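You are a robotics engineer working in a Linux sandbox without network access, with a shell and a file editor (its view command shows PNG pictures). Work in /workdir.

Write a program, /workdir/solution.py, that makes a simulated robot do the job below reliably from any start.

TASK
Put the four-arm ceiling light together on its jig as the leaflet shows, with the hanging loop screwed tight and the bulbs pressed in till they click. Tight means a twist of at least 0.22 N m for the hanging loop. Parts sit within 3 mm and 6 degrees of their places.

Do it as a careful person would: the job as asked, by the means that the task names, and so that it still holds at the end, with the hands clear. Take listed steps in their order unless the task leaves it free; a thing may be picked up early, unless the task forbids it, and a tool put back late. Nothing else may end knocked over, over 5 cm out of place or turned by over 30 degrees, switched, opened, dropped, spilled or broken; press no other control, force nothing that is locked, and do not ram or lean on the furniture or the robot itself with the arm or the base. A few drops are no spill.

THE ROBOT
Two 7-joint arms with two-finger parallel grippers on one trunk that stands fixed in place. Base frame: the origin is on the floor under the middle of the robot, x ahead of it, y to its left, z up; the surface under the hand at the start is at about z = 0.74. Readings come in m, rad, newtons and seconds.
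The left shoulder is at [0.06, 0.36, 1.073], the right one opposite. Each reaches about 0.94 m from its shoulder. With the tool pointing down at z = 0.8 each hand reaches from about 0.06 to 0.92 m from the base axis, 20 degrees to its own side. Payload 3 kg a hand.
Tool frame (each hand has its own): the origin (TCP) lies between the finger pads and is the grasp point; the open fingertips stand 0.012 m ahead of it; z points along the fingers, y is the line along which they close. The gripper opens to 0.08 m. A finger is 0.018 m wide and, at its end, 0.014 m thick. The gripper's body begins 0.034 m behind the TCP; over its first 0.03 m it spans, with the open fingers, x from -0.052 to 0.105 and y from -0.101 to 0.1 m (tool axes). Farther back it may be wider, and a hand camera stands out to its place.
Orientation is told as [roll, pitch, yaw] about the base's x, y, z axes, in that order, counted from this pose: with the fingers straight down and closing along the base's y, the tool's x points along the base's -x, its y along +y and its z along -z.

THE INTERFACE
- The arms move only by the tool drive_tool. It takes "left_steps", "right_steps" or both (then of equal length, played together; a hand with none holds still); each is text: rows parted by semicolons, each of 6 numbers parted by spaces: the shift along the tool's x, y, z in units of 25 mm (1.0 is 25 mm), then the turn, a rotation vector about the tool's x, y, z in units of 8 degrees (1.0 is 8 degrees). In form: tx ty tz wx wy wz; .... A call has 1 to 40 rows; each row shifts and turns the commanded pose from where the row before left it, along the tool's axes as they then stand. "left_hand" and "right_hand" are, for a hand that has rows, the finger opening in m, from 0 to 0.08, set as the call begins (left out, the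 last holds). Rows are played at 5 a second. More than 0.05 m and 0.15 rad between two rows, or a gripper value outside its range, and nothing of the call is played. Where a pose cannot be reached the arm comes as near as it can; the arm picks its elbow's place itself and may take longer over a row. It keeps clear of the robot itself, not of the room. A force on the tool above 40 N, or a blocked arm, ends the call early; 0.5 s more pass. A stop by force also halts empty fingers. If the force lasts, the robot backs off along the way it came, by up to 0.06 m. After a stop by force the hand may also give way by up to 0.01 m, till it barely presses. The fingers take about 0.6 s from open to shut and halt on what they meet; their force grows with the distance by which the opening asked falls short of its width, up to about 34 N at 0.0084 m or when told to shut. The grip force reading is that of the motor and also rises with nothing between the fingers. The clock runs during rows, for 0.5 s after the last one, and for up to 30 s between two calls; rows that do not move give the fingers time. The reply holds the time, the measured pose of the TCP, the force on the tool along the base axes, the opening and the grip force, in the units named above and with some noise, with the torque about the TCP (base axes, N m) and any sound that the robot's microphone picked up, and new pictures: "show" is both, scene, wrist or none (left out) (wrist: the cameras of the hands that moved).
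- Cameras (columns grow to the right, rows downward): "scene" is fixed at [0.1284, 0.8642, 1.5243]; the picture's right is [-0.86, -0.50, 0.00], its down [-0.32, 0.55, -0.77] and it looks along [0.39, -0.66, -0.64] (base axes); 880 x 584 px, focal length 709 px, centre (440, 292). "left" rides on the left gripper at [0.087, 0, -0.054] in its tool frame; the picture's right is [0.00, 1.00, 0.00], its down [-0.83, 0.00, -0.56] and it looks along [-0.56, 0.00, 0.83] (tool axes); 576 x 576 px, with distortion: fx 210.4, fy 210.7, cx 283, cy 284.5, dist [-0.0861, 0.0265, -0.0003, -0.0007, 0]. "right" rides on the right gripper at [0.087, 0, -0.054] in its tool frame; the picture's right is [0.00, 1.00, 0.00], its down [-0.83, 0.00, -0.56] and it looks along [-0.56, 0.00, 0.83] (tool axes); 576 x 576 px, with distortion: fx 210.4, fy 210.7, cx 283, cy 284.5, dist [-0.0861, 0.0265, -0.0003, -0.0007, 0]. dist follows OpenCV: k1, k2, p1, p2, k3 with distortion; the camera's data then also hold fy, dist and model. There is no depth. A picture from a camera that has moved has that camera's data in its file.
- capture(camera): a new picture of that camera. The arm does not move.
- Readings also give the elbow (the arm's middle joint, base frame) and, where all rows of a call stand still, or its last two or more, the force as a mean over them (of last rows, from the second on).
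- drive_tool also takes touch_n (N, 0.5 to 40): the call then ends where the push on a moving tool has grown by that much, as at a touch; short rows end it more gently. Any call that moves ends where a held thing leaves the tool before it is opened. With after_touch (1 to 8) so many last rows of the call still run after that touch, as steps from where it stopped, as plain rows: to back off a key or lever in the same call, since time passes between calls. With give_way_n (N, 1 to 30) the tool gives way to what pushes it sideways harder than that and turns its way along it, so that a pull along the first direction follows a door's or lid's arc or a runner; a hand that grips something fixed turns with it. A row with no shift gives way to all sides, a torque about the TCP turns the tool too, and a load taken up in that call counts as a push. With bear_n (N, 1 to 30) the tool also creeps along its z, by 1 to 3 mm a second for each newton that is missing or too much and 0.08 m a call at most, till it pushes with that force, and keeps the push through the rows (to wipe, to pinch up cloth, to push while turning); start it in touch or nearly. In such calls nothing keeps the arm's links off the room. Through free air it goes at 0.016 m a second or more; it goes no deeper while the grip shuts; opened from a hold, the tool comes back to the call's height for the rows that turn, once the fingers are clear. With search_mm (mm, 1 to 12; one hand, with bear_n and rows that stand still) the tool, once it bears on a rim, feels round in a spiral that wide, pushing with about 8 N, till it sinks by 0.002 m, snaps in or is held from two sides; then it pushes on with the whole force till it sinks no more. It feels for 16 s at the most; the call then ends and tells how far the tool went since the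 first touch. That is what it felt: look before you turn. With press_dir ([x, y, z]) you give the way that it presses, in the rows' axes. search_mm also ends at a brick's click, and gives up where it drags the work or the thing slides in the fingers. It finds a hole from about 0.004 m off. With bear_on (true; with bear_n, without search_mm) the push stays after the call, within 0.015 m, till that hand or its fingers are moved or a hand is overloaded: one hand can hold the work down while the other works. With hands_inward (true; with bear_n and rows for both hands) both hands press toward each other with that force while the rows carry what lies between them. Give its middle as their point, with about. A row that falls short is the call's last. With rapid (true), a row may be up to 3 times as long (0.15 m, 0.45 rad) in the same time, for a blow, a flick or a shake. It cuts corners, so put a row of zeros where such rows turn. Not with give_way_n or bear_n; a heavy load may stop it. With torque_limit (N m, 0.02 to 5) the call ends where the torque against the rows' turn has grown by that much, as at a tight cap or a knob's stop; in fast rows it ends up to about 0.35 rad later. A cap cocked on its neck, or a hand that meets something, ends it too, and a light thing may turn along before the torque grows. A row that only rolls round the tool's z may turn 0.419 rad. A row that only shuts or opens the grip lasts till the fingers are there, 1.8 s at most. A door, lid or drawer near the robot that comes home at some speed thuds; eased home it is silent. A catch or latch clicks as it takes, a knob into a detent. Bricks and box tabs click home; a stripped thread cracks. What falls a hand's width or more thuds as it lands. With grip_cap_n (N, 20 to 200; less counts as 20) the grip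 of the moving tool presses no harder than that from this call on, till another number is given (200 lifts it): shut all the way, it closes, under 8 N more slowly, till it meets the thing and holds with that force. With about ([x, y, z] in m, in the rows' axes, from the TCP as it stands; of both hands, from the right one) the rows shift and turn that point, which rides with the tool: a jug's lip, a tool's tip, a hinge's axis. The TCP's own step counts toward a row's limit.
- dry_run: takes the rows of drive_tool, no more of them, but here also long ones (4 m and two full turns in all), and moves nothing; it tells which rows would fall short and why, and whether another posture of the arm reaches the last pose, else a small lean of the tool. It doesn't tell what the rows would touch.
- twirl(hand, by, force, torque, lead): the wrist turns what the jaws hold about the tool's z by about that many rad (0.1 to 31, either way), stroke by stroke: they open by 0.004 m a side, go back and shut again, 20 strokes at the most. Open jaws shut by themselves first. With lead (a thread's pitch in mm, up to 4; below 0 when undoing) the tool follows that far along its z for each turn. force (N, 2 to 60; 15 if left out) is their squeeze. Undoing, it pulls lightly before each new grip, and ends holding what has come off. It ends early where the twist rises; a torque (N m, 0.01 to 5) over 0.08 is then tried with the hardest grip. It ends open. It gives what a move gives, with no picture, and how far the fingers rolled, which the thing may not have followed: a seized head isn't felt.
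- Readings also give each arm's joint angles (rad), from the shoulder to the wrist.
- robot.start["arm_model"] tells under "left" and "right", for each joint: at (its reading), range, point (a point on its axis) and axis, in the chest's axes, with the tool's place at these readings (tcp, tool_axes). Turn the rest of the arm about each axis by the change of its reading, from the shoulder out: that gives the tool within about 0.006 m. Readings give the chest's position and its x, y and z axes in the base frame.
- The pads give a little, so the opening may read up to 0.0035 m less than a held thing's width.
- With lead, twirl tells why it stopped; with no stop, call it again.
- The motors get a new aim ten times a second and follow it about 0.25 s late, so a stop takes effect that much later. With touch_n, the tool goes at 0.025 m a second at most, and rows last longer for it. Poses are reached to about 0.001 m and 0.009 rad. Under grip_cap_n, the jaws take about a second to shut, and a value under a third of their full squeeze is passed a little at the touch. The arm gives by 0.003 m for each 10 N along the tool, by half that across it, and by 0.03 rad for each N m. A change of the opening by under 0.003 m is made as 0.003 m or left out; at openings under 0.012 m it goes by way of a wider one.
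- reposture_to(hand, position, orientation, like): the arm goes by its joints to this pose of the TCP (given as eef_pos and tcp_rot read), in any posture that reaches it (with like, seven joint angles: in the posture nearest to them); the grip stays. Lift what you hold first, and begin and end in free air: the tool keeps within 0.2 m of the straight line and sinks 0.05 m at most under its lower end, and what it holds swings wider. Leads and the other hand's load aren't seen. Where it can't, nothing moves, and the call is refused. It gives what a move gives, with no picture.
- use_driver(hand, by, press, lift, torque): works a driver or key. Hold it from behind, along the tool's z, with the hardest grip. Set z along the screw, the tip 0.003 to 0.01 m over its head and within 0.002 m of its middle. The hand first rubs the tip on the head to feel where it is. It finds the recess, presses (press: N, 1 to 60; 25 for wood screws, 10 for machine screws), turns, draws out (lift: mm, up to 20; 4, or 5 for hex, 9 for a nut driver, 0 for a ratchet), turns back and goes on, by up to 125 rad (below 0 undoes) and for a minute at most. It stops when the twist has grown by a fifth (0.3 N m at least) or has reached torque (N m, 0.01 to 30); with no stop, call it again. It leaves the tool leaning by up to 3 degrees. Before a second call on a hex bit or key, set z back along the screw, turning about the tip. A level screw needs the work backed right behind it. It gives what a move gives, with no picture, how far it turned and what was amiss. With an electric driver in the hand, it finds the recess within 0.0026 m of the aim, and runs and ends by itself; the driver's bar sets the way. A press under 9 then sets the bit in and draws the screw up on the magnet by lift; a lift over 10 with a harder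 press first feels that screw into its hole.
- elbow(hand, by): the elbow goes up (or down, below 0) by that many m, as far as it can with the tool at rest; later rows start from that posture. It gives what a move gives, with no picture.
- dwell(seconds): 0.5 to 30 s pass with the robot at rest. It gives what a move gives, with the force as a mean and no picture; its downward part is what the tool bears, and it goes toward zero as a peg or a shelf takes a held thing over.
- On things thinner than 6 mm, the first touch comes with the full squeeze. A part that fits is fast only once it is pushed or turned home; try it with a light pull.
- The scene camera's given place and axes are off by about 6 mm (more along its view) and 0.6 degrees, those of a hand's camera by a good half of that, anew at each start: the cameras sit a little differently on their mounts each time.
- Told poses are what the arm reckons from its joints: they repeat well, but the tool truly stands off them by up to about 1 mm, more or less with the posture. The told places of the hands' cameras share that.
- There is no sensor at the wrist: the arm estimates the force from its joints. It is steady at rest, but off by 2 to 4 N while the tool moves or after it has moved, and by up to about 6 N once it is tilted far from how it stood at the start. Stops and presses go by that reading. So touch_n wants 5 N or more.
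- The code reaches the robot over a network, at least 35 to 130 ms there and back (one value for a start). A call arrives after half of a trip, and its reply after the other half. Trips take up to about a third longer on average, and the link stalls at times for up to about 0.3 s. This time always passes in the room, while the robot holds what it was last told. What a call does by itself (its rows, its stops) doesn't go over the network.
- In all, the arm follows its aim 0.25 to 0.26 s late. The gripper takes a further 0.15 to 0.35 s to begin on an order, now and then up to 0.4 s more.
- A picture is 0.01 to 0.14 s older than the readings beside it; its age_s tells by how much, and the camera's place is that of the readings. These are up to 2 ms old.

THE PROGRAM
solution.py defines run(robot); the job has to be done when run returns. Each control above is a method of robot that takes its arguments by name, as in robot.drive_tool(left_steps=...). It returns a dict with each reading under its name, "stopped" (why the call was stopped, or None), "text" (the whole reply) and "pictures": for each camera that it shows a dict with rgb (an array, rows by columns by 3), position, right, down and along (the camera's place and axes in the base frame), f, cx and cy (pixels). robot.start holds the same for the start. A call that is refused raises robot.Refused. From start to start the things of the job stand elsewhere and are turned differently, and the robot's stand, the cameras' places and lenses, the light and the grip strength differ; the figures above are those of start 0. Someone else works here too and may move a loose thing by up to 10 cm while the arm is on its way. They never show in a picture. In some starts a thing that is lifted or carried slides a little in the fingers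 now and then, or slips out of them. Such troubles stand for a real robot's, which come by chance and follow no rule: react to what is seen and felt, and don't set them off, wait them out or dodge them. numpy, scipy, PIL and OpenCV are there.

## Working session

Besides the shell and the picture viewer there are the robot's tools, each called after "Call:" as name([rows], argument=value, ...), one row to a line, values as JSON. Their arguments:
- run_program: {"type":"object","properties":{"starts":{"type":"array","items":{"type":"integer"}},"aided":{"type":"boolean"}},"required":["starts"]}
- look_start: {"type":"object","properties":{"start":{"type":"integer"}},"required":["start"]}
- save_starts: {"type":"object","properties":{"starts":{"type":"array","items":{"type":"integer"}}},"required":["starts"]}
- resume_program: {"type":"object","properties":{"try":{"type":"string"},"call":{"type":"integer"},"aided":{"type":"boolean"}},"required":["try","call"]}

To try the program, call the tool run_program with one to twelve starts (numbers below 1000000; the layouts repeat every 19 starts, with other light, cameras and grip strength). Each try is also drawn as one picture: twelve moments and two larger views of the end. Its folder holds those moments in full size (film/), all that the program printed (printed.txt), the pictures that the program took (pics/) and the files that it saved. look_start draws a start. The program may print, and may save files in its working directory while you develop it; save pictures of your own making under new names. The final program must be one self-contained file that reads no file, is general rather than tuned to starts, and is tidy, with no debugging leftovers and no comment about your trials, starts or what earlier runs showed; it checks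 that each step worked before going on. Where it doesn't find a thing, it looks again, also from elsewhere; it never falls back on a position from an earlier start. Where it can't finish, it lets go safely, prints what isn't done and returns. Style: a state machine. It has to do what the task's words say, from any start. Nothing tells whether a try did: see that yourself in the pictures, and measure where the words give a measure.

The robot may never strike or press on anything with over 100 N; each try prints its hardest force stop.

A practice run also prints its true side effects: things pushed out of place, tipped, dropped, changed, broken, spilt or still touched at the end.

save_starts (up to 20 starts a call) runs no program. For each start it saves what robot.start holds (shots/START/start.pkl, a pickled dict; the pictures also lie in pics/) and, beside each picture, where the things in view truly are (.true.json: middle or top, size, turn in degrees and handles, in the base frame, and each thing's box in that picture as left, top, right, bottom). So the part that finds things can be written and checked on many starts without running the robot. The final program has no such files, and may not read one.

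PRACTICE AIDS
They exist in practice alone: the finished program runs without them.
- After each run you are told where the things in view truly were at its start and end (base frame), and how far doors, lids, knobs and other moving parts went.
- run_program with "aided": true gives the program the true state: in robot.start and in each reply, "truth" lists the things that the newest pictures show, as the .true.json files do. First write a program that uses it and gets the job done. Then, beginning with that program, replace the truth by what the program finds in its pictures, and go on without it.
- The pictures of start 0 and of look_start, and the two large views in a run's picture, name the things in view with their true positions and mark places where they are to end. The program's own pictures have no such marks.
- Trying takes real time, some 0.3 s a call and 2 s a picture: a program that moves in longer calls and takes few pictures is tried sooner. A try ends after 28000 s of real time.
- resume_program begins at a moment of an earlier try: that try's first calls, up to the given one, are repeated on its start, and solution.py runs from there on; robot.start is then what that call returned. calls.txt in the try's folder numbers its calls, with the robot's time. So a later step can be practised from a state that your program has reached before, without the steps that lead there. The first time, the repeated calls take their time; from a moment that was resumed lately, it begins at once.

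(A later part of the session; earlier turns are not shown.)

Call:
run_program(starts=[0,1], aided=true)

```text
start 0: the program ran to its end; ended at 1719 s after 586 calls; force stops 0; side effects: none; picture: runs/024_start0/film.png
truly, at the start (base frame, m): light arm middle [0.47, 0.332, 0.777], turned -15.0 degrees; glass dish middle [0.458, -0.032, 0.747], turned 61.0 degrees; candle tube middle [0.472, 0.18, 0.76], turned -149.0 degrees; light arm middle [0.613, 0.561, 0.777], turned -141.0 degrees; glass dish middle [0.56, -0.206, 0.747], turned -89.0 degrees; candle tube middle [0.575, -0.275, 0.76], turned -53.0 degrees; light arm middle [0.789, 0.341, 0.777], turned -109.0 degrees; glass dish middle [0.615, -0.04, 0.747], turned 99.0 degrees; candle tube middle [0.565, 0.112, 0.76], turned 23.0 degrees; light arm middle [0.586, 0.22, 0.777], turned 39.0 degrees; glass dish middle [0.773, -0.092, 0.747], turned -81.0 degrees; candle tube middle [0.553, -0.374, 0.76], turned 140.0 degrees; brass column middle [0.695, 0.382, 0.783], turned 11.0 degrees; candle bulb middle [0.731, -0.009, 0.752], turned 118.0 degrees; candle bulb middle [0.718, -0.186, 0.752], turned 100.0 degrees; candle bulb middle [0.883, -0.138, 0.752], turned -10.0 degrees
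truly, at the end (base frame, m): light arm middle [0.651, 0.181, 0.812], turned 134.0 degrees; glass dish middle [0.619, 0.05, 0.811], turned 33.0 degrees; candle tube middle [0.618, 0.049, 0.829], turned -118.0 degrees; light arm middle [0.75, 0.08, 0.812], turned -45.0 degrees; glass dish middle [0.781, 0.21, 0.811], turned -45.0 degrees; candle tube middle [0.782, 0.049, 0.829], turned 98.0 degrees; light arm middle [0.649, 0.08, 0.812], turned -135.0 degrees; glass dish middle [0.781, 0.05, 0.811], turned 177.0 degrees; candle tube middle [0.782, 0.212, 0.829], turned -41.0 degrees; light arm middle [0.75, 0.18, 0.812], turned 45.0 degrees; glass dish middle [0.621, 0.212, 0.811], turned -36.0 degrees; candle tube middle [0.62, 0.213, 0.829], turned -54.0 degrees; brass column middle [0.7, 0.13, 0.841], turned -8.0 degrees; candle bulb middle [0.781, 0.049, 0.868], turned -55.0 degrees; candle bulb middle [0.781, 0.211, 0.868], turned 90.0 degrees; candle bulb middle [0.618, 0.049, 0.868], turned -90.0 degrees
The hanging loop slipped out of the fingers.
The light is put together.

start 1: the program ran to its end; ended at 1911 s after 613 calls; force stops 0; side effects: none; picture: runs/024_start1/film.png
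truly, at the start (base frame, m): light arm middle [0.659, 0.405, 0.777], turned -70.0 degrees; glass dish middle [0.874, -0.3, 0.747], turned 152.0 degrees; candle tube middle [0.525, -0.041, 0.76], turned -148.0 degrees; light arm middle [0.493, 0.126, 0.777], turned 60.0 degrees; glass dish middle [0.61, 0.012, 0.747], turned -150.0 degrees; candle tube middle [0.634, -0.076, 0.76], turned 45.0 degrees; light arm middle [0.808, 0.076, 0.777], turned 87.0 degrees; glass dish middle [0.694, -0.074, 0.747], turned -88.0 degrees; candle tube middle [0.821, -0.46, 0.76], turned 125.0 degrees; light arm middle [0.63, 0.135, 0.777], turned 137.0 degrees; glass dish middle [0.48, -0.314, 0.747], turned -100.0 degrees; candle tube middle [0.525, -0.158, 0.76], turned -66.0 degrees; brass column middle [0.892, 0.288, 0.783], turned 174.0 degrees; candle bulb middle [0.567, -0.421, 0.752], turned -165.0 degrees; candle bulb middle [0.665, -0.179, 0.752], turned 72.0 degrees; candle bulb middle [0.57, -0.233, 0.752], turned -58.0 degrees
truly, at the end (base frame, m): light arm middle [0.65, -0.02, 0.812], turned -135.0 degrees; glass dish middle [0.782, -0.049, 0.811], turned 121.0 degrees; candle tube middle [0.619, -0.051, 0.829], turned -88.0 degrees; light arm middle [0.649, 0.08, 0.812], turned 136.0 degrees; glass dish middle [0.617, 0.112, 0.811], turned -103.0 degrees; candle tube middle [0.782, -0.049, 0.829], turned -30.0 degrees; light arm middle [0.751, -0.019, 0.812], turned -44.0 degrees; glass dish middle [0.781, 0.111, 0.811], turned -43.0 degrees; candle tube middle [0.618, 0.11, 0.829], turned 47.0 degrees; light arm middle [0.75, 0.081, 0.812], turned 45.0 degrees; glass dish middle [0.619, -0.051, 0.811], turned -27.0 degrees; candle tube middle [0.782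, 0.112, 0.829], turned -66.0 degrees; brass column middle [0.7, 0.03, 0.841], turned 81.0 degrees; candle bulb middle [0.619, -0.05, 0.868], turned -78.0 degrees; candle bulb middle [0.618, 0.11, 0.868], turned 43.0 degrees; candle bulb middle [0.782, -0.05, 0.868], turned -121.0 degrees
The light is put together.
```

View /workdir/runs/024_start0/film.png

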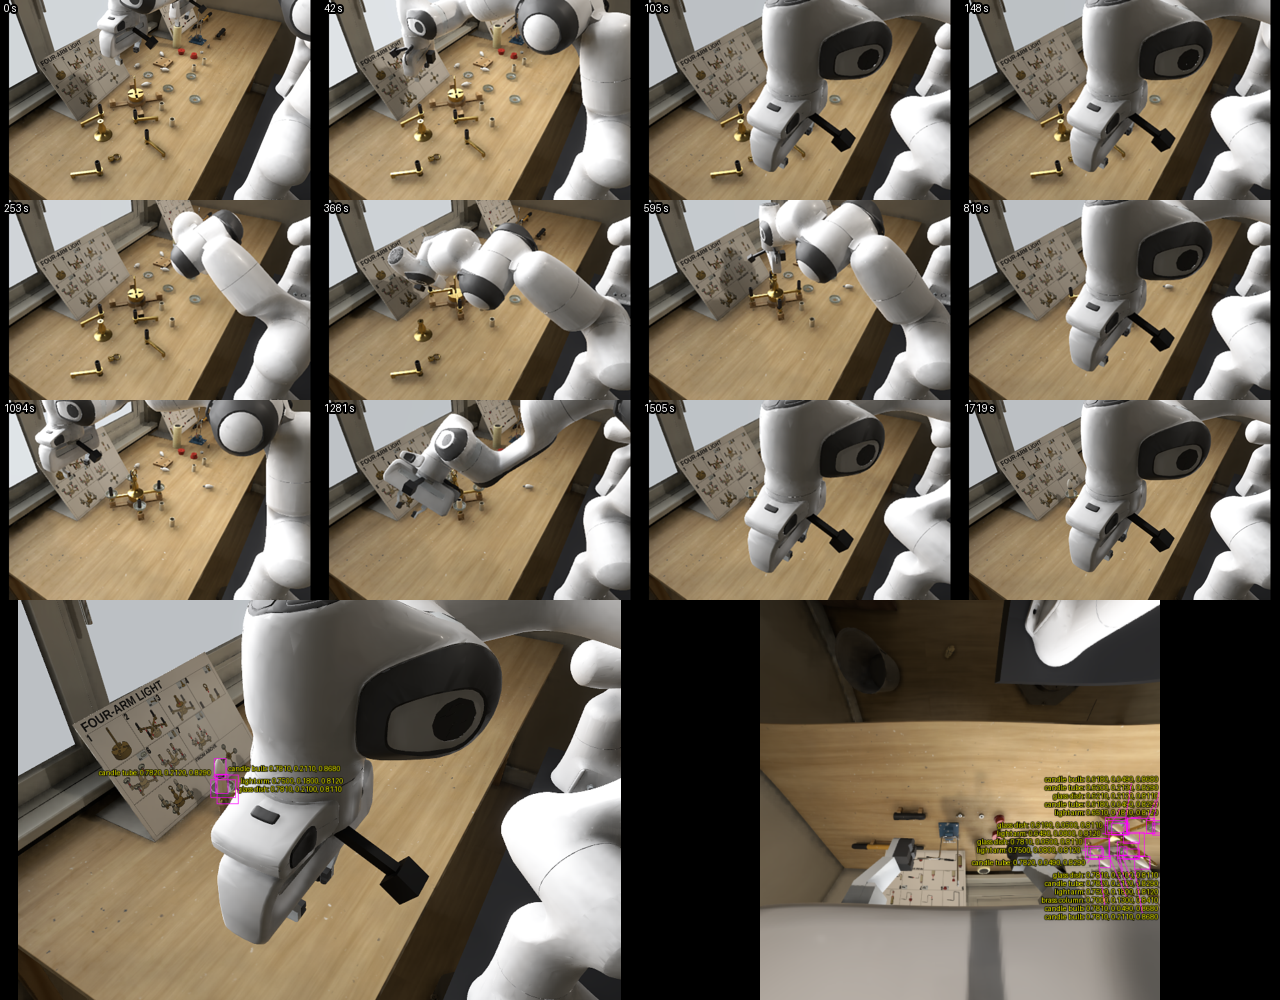

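```bash
cd /workdir; cut -c1-190 runs/024_start0/log.txt | head -260
```

```text
[   0      0] SURVEY
[  41    171]   missing {} cal 2 cpu 31.5
[  41    171]       JIG [700.7 130.1 817.1] 0.63 tilt 0
[  41    171]       RACK [ 770.9 -254.1  747. ] 0.68 tilt 0
[  41    171]       SLEEVE [ 801.1 -490.   815. ] 0.51 tilt 0
[  41    171]       ARM [789.7 340.8 777.5] 0.67 tilt 0
[  41    171]       ARM [470.9 331.2 777.5] 0.72 tilt 0
[  41    171]       ARM [586.4 220.  777.5] 0.70 tilt 0
[  41    171]       ARM [613.7 560.9 777.5] 0.71 tilt 0
[  41    171]       COLUMN [696.  381.3 782.5] 0.77 tilt 0
[  41    171]       LOOP [576.3 451.8 747.6] 0.63 tilt 103
[  41    171]       DISH [458.1 -31.4 747.1] 0.58 tilt 0
[  41    171]       DISH [615.9 -39.8 747.1] 0.67 tilt 0
[  41    171]       DISH [ 560.8 -205.7  747.1] 0.64 tilt 0
[  41    171]       DISH [774.  -91.7 747.1] 0.69 tilt 0
[  41    171]       BULB [ 829.2 -335.9  752.6] 0.60 tilt 90
[  41    171]       BULB [732.5  -8.4 752.5] 0.64 tilt 95
[  41    171]       BULB [ 718.9 -185.5  752.2] 0.65 tilt 86
[  41    171]       BULB [ 883.1 -138.9  752.6] 0.63 tilt 93
[  41    171]       TUBE [472.8 180.2 760.6] 0.66 tilt 0
[  41    171]       TUBE [ 554.  -372.9  760.6] 0.64 tilt 0
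[  41    171]       TUBE [ 576.  -274.1  760.6] 0.67 tilt 0
[  41    171]       TUBE [565.5 112.4 760.6] 0.67 tilt 0
[  41    171] CHOOSE
[  41    171]   MOVE left BULB [732.5  -8.4 752.5] cost 1.7 along 29 aside 0 skew 0 pitch 0 open 39 yaw 43 -> ASIDE [ 465.2 -145.4  752.3] cpu 1.7
[  41    171] APPROACH
[  48    236]     support BULB [732.   -9.  752.6] 0.66 ERR [ 0.2 -0.7  0.6] tilt 94.1/94
[  48    236]     support DISH [773.9 -92.  747.1] 0.72 ERR [0.9 0.  0. ] tilt 0.0/0
[  48    236] GRASP
[  50    241]     lower gap 1.3 xy [-0.8 -1. ] F [-0.7  0.1  0.5] 
[  51    242]     grip w 23.1
[  52    244] CARRY
[  54    257] SET_DOWN
[  55    259]     lower gap 4.5 xy [-0.4 -0.7] F [-0.8  0.2 -0.1] stop
[  58    263]     support BULB [ 439.8 -161.5  752.4] 0.64 ERR [0.7 0.  0.5] tilt 93.5/94
[  58    263] CHOOSE
[  58    263]   MOVE left ARM [789.7 340.8 777.5] cost 0.6 along 66 aside 0 skew 0 pitch 0 open 31 yaw -45 -> SEAT [619.4  48.8 775. ] cpu 1.1
[  58    263] APPROACH
[  61    276]     support ARM [790.1 341.2 777.5] 0.78 ERR [1.1 0.2 0.5] tilt 0.0/0 dyaw -0.3
[  61    276] GRASP
[  63    281]     lower gap -1.7 xy [-0.2  0.1] F [ 1.3  0.3 -0.8] 
[  64    282]     grip w 16.7
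[  65    284] CARRY
[  66    292] INSERT
[  67    293]     hold True sup 0.76 moved [ 0.1  0.5 -0.1] [ 0.   0.1 -0. ] ERR [ 0.2 -0.5  0.7] tilt 0.3/0 dyaw 0.2
[  67    293]     seat sup 0.62 moved [ 0.3 -0.3 -0. ] [0. 0. 0.] [619.7  48.5 775. ]
[  68    295]     lower gap -1.7 xy [-0.2 -0.1] F [-1.8  1.1 -0.8] 
[  69    296]     hold True sup 0.75 moved [ 0.1  0.  -0. ] [ 0.   0.1 -0. ] ERR [ 0.2 -0.4  0.8] tilt 0.3/0 dyaw 0.2
[  69    296]     seat sup 0.62 moved [ 0.3 -0.1  0. ] [0. 0. 0.] [619.7  48.6 775. ]
[  70    298]     lower gap -1.8 xy [-0.1 -0.2] F [-1.   0.5 -1. ] 
[  71    300]     lower gap 4.4 xy [-0.3 -0.6] F [-1.2  0.9  1.3] stop
[  71    300] RELEASE
[  74    304]     seat sup 0.66 moved [ 0.3  0.1 -0.1] [0.  0.  0.1] [619.7  48.8 774.9]
[  74    304]     support ARM [650.1  79.5 812.5] 0.81 ERR [ 1.1 -0.5  0.5] tilt 0.3/0 dyaw 0.1
[  74    304] CHOOSE
[  74    304]   MOVE left ARM [470.9 331.2 777.5] cost 0.5 along 66 aside 0 skew 0 pitch 20 open 31 yaw -75 -> SEAT [619.3 211.4 775. ] cpu 0.3
[  74    304] APPROACH
[  76    313]     support ARM [471.2 331.3 777.5] 0.66 ERR [ 1.3 -0.7  0.5] tilt 0.0/0 dyaw 0.1
[  76    313] GRASP
[  78    318]     lower gap -0.7 xy [ 0.4 -0.1] F [ 0.2  3.4 -1.1] 
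[  79    319]     grip w 16.7
[  80    320] CARRY
[  81    329] INSERT
[  82    330]     hold True sup 0.66 moved [0.7 0.3 0.3] [ 0.2  0.4 -0.8] ERR [-0.6  0.2  0.7] tilt 0.5/0 dyaw -0.3
[  82    330]     seat sup 0.66 moved [-0.6  0.1 -0.3] [ 0.  0. -0.] [618.8 211.5 774.7]
[  83    332]     lower gap -0.3 xy [-0.5  0.4] F [-0.5 -0.9 -0.9] 
[  84    333]     hold True sup 0.67 moved [-0.6 -0.2 -0. ] [-0.1 -0.1  0. ] ERR [-0.5  0.1 -0. ] tilt 0.3/0 dyaw -0.3
[  84    333]     seat sup 0.64 moved [-0.3  0.3 -0.2] [ 0.  0. -0.] [619.1 211.7 774.8]
[  85    335]     lower gap 0.2 xy [-0.4  0.5] F [-0.4 -0.4  0.4] 
[  86    337]     lower gap 4.1 xy [0.  0.4] F [ 1.6 -0.2  1.9] stop
[  86    337] RELEASE
[  89    341]     seat sup 0.66 moved [-0.5  0.2 -0.3] [ 0.  0. -0.] [618.8 211.6 774.7]
[  89    341]     support ARM [649.8 180.8 812.4] 0.71 ERR [-0.3 -0.1  0.4] tilt 0.3/0 dyaw -0.1
[  89    341] CHOOSE
[  89    341]   MOVE left ARM [586.4 220.  777.5] cost 1.3 along 66 aside 0 skew 0 pitch 35 open 31 yaw 90 -> SEAT [782.  211.4 775. ] cpu 0.2
[  89    341] APPROACH
[  91    346]     support ARM [586.2 220.2 777.5] 0.64 ERR [0.2 0.2 0.5] tilt 0.0/0 dyaw 0.4
[  91    346] GRASP
[  93    351]     lower gap -0.7 xy [-0.2 -0.7] F [-0.5 -1.7  0.6] 
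[  94    352]     grip w 16.7
[  95    353] CARRY
[  96    361] INSERT
[  97    362]     hold True sup 0.67 moved [ 0.5  0.3 -0.7] [ 0.   0.1 -0. ] ERR [-0.1 -0.2  1. ] tilt 0.2/0 dyaw 0.3
[  97    362]     seat sup 0.59 moved [-0.7 -0.  -0. ] [0.  0.  0.1] [781.1 211.5 775. ]
[  98    365]     lower gap -0.3 xy [-0.  -0.3] F [-0.8 -0.4  0.4] 
[  99    366]     hold True sup 0.65 moved [ 0.3 -0.4 -0.2] [ 0.  -0.1  0.2] ERR [ 0.6 -0.   0.6] tilt 0.2/0 dyaw 0.2
[  99    366]     seat sup 0.57 moved [-0.6 -0.1 -0. ] [0. 0. 0.] [781.4 211.4 775. ]
[ 100    367]     lower gap 0.2 xy [ 0.3 -0.3] F [-1.1 -0.5  0.5] 
[ 101    370]     lower gap 5.5 xy [ 0.  -0.2] F [-1.2 -1.2  0.7] stop
[ 101    370] RELEASE
[ 104    374]     seat sup 0.55 moved [-0.9  0.   0.1] [0.  0.  0.1] [781.  211.6 775.1]
[ 104    374]     support ARM [750.  180.6 812.1] 0.72 ERR [0.  0.6 0.1] tilt 0.3/0 dyaw 0.2
[ 104    374] CHOOSE
[ 104    374]   MOVE left ARM [613.7 560.9 777.5] cost 0.5 along 66 aside 0 skew 0 pitch 0 open 31 yaw -90 -> SEAT [782.   48.8 775. ] cpu 0.4
[ 104    374] APPROACH
[ 107    390]     support ARM [613.9 560.9 777.5] 0.7 ERR [ 0.8 -0.1  0.5] tilt 0.0/0 dyaw 0.3
[ 107    390] GRASP
[ 109    395]     lower gap -0.5 xy [0.1 0.2] F [-0.8 -0.3  1.8] 
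[ 110    396]     grip w 16.7
[ 111    397] CARRY
[ 114    417] INSERT
[ 115    418]     hold True sup 0.72 moved [-0.5  0.4 -0.2] [ 0.2  0.  -0.4] ERR [0.4 0.7 0.4] tilt 0.2/0 dyaw -0.4
[ 115    418]     seat sup 0.61 moved [-0.1  0.7 -0.4] [ 0.   0.  -0.1] [781.8  49.4 774.6]
[ 116    420]     lower gap -2.1 xy [1.2 0.8] F [-1.4  0.   0.2] 
[ 117    421]     hold True sup 0.72 moved [-0.  -0.3 -0.4] [ 0.1 -0.5 -0.1] ERR [ 0.8 -0.2  0.2] tilt 0.4/0 dyaw 0.2
[ 117    421]     seat sup 0.60 moved [-0.1  0.6 -0.4] [ 0.   0.  -0.1] [781.9  49.3 774.6]
[ 118    423]     lower gap -1.8 xy [0.8 0.4] F [-1.  -0.6  0.4] 
[ 119    425]     lower gap 4.9 xy [0.9 0.1] F [-1.1 -0.9  0.4] stop
[ 119    425] RELEASE
[ 122    429]     seat sup 0.60 moved [-0.2  0.5 -0.3] [ 0.   0.  -0.1] [781.7  49.1 774.7]
[ 122    429]     support ARM [750.4  80.3 813.6] 0.77 ERR [ 0.4 -0.8  1.6] tilt 0.4/0 dyaw 0.7
[ 122    429] CHOOSE
[ 122    429]   MOVE left COLUMN [696.  381.3 782.5] cost 0.4 along 79 aside 0 skew 0 pitch 0 open 38 yaw -30 -> SEAT [700.7 130.1 799. ] cpu 0.4
[ 122    429] APPROACH
[ 125    443]     support COLUMN [696.2 381.8 782.5] 0.76 ERR [ 1.2 -0.2 -0.5] tilt 0.0/0
[ 125    443] GRASP
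[ 127    447]     lower gap -0.4 xy [-0.1  0.7] F [-1.8  0.5 -0.5] 
[ 128    449]     grip w 23.8
[ 129    450] CARRY
[ 130    456] INSERT
[ 131    457]     hold True sup 0.82 moved [ 0.7  0.8 -0.8] [-0.2  0.  -0. ] ERR [ 0.3 -0.1  0.4] tilt 0.3/0
[ 131    457]     seat sup 0.57 moved [ 0.1 -0.   0. ] [0. 0. 0.] [700.7 130.1 799. ]
[ 132    459]     lower gap -0.6 xy [-0.1  0.6] F [ 0.  -0.1 -0.6] 
[ 133    460]     hold True sup 0.82 moved [-0.   0.5  0.2] [0.  0.1 0. ] ERR [ 1.1 -0.   0.6] tilt 0.3/0
[ 133    460]     seat sup 0.63 moved [ 0.4  0.3 -0. ] [0. 0. 0.] [701.1 130.4 799. ]
[ 134    462]     lower gap -0.8 xy [0.3 0.5] F [-0.3 -0.2 -0.9] 
[ 135    468]     lower gap 4.4 xy [0.3 0.4] F [-1.   0.1  0.7] stop
[ 135    468] RELEASE
[ 138    471]     seat sup 0.59 moved [ 0.3 -0.2 -0.1] [0.  0.  0.1] [701.  129.9 798.9]
[ 138    471]     support COLUMN [701.4 130.1 841.6] 0.71 ERR [ 0.4  0.1 -0.4] tilt 0.2/0
[ 138    471] CHOOSE
[ 138    471]   MOVE left LOOP [576.3 451.8 747.6] cost 0.5 along 8 aside 0 skew 0 pitch 45 open 35 yaw -119 -> SEAT [700.7 130.1 884. ] cpu 0.1
[ 138    471] APPROACH
[ 141    484]     support LOOP [577.2 451.7 747.1] 0.64 
[ 141    484] GRASP
[ 143    489]     lower gap 1.0 xy [0.3 0.9] F [ 0.  -1.  -0.4] 
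[ 144    490]     grip w 20.1
[ 145    492] CARRY
[ 146    494]    ! ['heard: thud', 'stopped in row 7 (left hand): the held thing left the tool; the commanded pose is now the measured one']
[ 146    494]     ROUTE FAILED left [700.7 136.4 918.4] stopped in row 7 (left hand): the held thing left the tool; the commanded pose is now the measured one
[ 147    495] PRINT The hanging loop slipped out of the fingers.
[ 148    496] SEARCH
[ 154    519]   missing {} cal 2 cpu 1.4
[ 154    519] CHOOSE
[ 154    519]   MOVE left LOOP [686.2 380.7 747.2] cost 0.4 along 8 aside 0 skew 0 pitch 45 open 35 yaw -61 -> SEAT [700.7 130.1 884. ] cpu 0.2
[ 154    519] APPROACH
[ 157    534]     support LOOP [686.1 381.2 746.8] 0.65 
[ 157    534] GRASP
[ 159    539]     lower gap 1.1 xy [0.  0.5] F [ 0.1 -0.9  1.3] 
[ 160    540]     grip w 20.1
[ 161    542] CARRY
[ 163    552] INSERT
[ 164    553]     hold True sup 0.67 moved [-0.   0.9 -0.9] [ 0.6 -0.3  0.2] 
[ 164    553]     seat sup 0.66 moved [ 0.8 -0.4  0.6] [0. 0. 0.] [701.5 129.7 884.6]
[ 166    556]     lower gap 0.4 xy [0.1 0.1] F [-0.7 -0.2 -0.1] 
[ 167    557]     hold True sup 0.71 moved [ 0.4 -0.1 -0.1] [ 0.2 -0.2  0.1] 
[ 167    557]     seat sup 0.67 moved [ 0.6 -0.4  0.5] [0. 0. 0.] [701.2 129.7 884.5]
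[ 168    558]     lower gap 0.5 xy [0.6 0.5] F [-0.6  0.4  0.1] 
[ 169    559]     lower gap 12.2 xy [-0.   0.3] F [-2.  -0.2 -0.3] stop
[ 169    559] RELEASE
[ 172    563]     seat sup 0.73 moved [ 0.5 -0.4  0.6] [ 0.  0. -0.] [701.2 129.7 884.6]
[ 172    563]     support LOOP [700.9 129.9 914.5] 0.6 
[ 172    563] CHOOSE
[ 172    563] SCREW
[ 174    573]     support LOOP [700.6 130.7 914.1] 0.63 
[ 177    578]     lower gap -0.4 xy [ 0.3 -0.9] F [-2.5 -1.7  0.5] 
[ 178    579]     grip w 5.4
[ 183    589]     grip w 5.1
[ 188    601]     grip w 5.1
[ 193    612]     grip w 5.4
[ 198    625]     grip w 5.1
[ 203    635]     grip w 5.4
[ 208    646]     grip w 5.1
[ 213    657]     grip w 5.1
[ 218    668]     grip w 5.1
[ 223    678]     grip w 5.4
[ 228    689]     grip w 5.1
[ 233    701]     grip w 5.4
[ 238    714]     grip w 5.4
[ 239    717]    ! ['stopped in row 10 (left hand): the torque grew by the amount asked; the commanded pose is now the measured one']
[ 241    719]    ! ['stopped in row 2 (left hand): the torque grew by the amount asked; the commanded pose is now the measured one']
[ 243    721]    ! ['stopped in row 3 (left hand): the torque grew by the amount asked; the commanded pose is now the measured one']
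[ 245    723]    ! ['stopped in row 2 (left hand): the torque grew by the amount asked; the commanded pose is now the measured one']
[ 246    724] TIGHTEN
[ 280    766]     support LOOP [700.7 130.3 908.6] 0.71 
[ 280    766] CHOOSE
[ 280    766]   MOVE left DISH [458.1 -31.4 747.1] cost 0.5 along 17 aside 0 skew 0 pitch 20 open 71 yaw -45 -> SEAT [619.4  48.8 804. ] cpu 0.5
[ 280    766] APPROACH
[ 282    774]     support DISH [458.  -32.1 747.1] 0.68 ERR [ 0.  -0.1  0. ] tilt 0.0/0
[ 282    774] GRASP
[ 284    779]     lower gap -0.3 xy [ 1.8 -1.5] F [-1.4 -1.8  0.2] 
[ 285    781]     grip w 55.4
[ 286    782] CARRY
[ 287    789] INSERT
[ 288    790]     hold True sup 0.53 moved [-0.6  0.7 -0. ] [-0.2 -0.1  0. ] ERR [ 0.6 -0.1 -0.5] tilt 0.6/1
[ 288    790]     seat sup 0.67 moved [-1.1  0.3 -0. ] [ 0.   0.  -0.2] [618.3  49.1 804. ]
[ 290    792]     lower gap -0.1 xy [0.6 0.2] F [-1.8  0.3 -0.4] 
[ 291    793]     hold True sup 0.53 moved [-0.   0.2  0.2] [ 0.  -0.1  0. ] ERR [ 1.1 -0.6 -0.3] tilt 0.2/0
[ 291    793]     seat sup 0.64 moved [-0.9  0.1  0. ] [ 0.   0.  -0.3] [618.4  48.9 804. ]
[ 292    794]     lower gap -0.4 xy [0.6 0.6] F [-0.8 -0.2 -0.8] 
[ 293    798]     lower gap 3.6 xy [0.5 0.5] F [-1.6 -0.3  1.5] stop
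[ 293    798] RELEASE
[ 296    802]     seat sup 0.73 moved [-0.5  0.5 -0. ] [ 0.   0.  -0.2] [618.9  49.2 804. ]
[ 296    802]     support DISH [619.2  49.8 810.7] 0.65 ERR [ 1.2 -0.2 -0.5] tilt 0.5/0
[ 296    802] CHOOSE
[ 296    802]   MOVE right DISH [615.9 -39.8 747.1] cost 0.6 along 17 aside 0 skew 0 pitch -20 open 71 yaw -240 -> SEAT [619.3 211.4 804. ] cpu 0.4
[ 296    802] APPROACH
[ 302    839]     support DISH [615.5 -39.1 747.1] 0.5 ERR [0.5 0.9 0. ] tilt 0.0/0
[ 302    839] GRASP
[ 304    844]     lower gap 0.7 xy [-0.3  0.1] F [-0.6  0.6  1. ] 
[ 305    845]     grip w 0.0
[ 307    849] CHOOSE
[ 307    849]   MOVE right DISH [615.5 -39.1 747.1] cost 0.6 along 17 aside 0 skew 0 pitch -20 open 71 yaw 90 -> SEAT [619.3 211.4 804. ] cpu 0.5
[ 307    849] APPROACH
[ 309    854]     support DISH [615.5 -39.1 747.1] 0.03 ERR [79.5 16.9  0. ] tilt 0.0/0
[ 309    854] SEARCH
[ 315    873]     support DISH [615.5 -39.1 747.1] 0.04 ERR [79.5 16.9  0. ] tilt 0.0/0
[ 315    873]     support DISH [ 560.2 -205.6  747.1] 0.55 ERR [0.2 0.4 0. ] tilt 0.0/0
[ 315    873]     support DISH [774.  -91.5 747.1] 0.73 ERR [1.  0.5 0. ] tilt 0.0/0
[ 315    873]     support BULB [ 717.8 -185.4  752.7] 0.63 ERR [0.9 0.8 0.7] tilt 88.9/89
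[ 315    873]     support TUBE [565.4 113.7 760.6] 0.68 ERR [0.3 1.7 0.5] tilt 0.0/0
[ 315    873]   missing {} cal 2 cpu 1.6
[ 315    873] CHOOSE
[ 315    873]   MOVE left DISH [ 560.2 -205.6  747.1] cost 0.5 along 17 aside 0 skew 0 pitch 0 open 71 yaw -45 -> SEAT [782.  211.4 804. ] cpu 0.7
[ 315    873] APPROACH
[ 322    916]     support DISH [ 560.6 -206.7  747.1] 0.66 ERR [ 0.6 -0.7  0. ] tilt 0.0/0
[ 322    916]     support TUBE [ 575.9 -275.1  760.6] 0.75 ERR [ 0.8 -0.1  0.5] tilt 0.0/0
[ 322    916] GRASP
[ 324    921]     lower gap -0.9 xy [-0.9 -0.1] F [-2.  -0.8  0.5] 
[ 325    923]     grip w 55.4
[ 326    924] CARRY
[ 327    931] INSERT
[ 328    932]     hold True sup 0.68 moved [0.3 0.3 2.5] [-0.1  0.   0. ] ERR [1.1 0.1 0.5] tilt 0.2/0
[ 328    932]     seat sup 0.79 moved [ 0.4 -0.3  0.1] [ 0.   0.  -0.2] [782.4 211.1 804.1]
[ 329    934]     lower gap 0.3 xy [-0.8 -0.6] F [-0.7  0.5 -1.6] 
[ 330    935]     hold True sup 0.69 moved [-0.5  0.2  0.3] [-0.1 -0.3 -0. ] ERR [1.  0.7 0.1] tilt 0.2/0
[ 330    935]     seat sup 0.79 moved [ 0.3 -0.3  0.1] [ 0.   0.  -0.1] [782.3 211.2 804.1]
[ 331    936]     lower gap -0.4 xy [-0.3 -0.6] F [-1.5  0.3 -2.4] 
[ 332    940]     lower gap 3.5 xy [-0.7 -0.5] F [-0.9 -1.6 -1.2] stop
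[ 332    940] RELEASE
[ 335    943]     seat sup 0.84 moved [ 0.2 -0.2 -0. ] [ 0.   0.  -0.2] [782.2 211.2 804. ]
[ 335    943]     support DISH [781.6 210.7 810.5] 0.71 ERR [ 0.6  0.7 -0.6] tilt 0.6/0
[ 335    943] CHOOSE
[ 335    943]   MOVE right DISH [774.  -91.5 747.1] cost 0.6 along 17 aside 0 skew 0 pitch 20 open 71 yaw -225 -> SEAT [619.3 211.4 804. ] cpu 0.5
[ 335    943] APPROACH
[ 342    984]     support DISH [773.8 -91.5 747.1] 0.73 ERR [0.8 0.5 0. ] tilt 0.0/0
[ 342    984] GRASP
[ 344    989]     lower gap 0.7 xy [ 0.8 -0.3] F [0.4 1.1 1.4] 
[ 345    990]     grip w 56.4
[ 346    992] CARRY
[ 347    999] INSERT
[ 348   1000]     hold True sup 0.56 moved [ 0.1 -0.6 -0.4] [ 0.5 -0.9  0. ] ERR [-0.3  1.2  0.2] tilt 1.0/1
[ 348   1000]     seat sup 0.61 moved [0.7 1.8 0. ] [ 0.   0.  -0.6] [620.  213.2 804. ]
[ 350   1002]     lower gap 1.2 xy [ 0.2 -0.6] F [0.  0.6 0.5] 
[ 351   1004]     hold True sup 0.57 moved [-0.   0.2 -0.1] [ 0.1  0.1 -0. ] ERR [0.3 0.3 0.4] tilt 0.0/1
[ 351   1004]     seat sup 0.60 moved [0.6 1.6 0. ] [ 0.   0.  -0.6] [619.9 213.  804. ]
[ 352   1005]     lower gap 1.8 xy [ 0.2 -0.8] F [ 0.4 -0.1  0.2] 
[ 353   1008]     lower gap 4.2 xy [ 0.3 -0.3] F [-0.3  0.6  5.1] 
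[ 353   1008] RELEASE
[ 356   1012]     seat sup 0.68 moved [0.5 1.7 0. ] [ 0.   0.  -0.6] [619.9 213.1 804. ]
```

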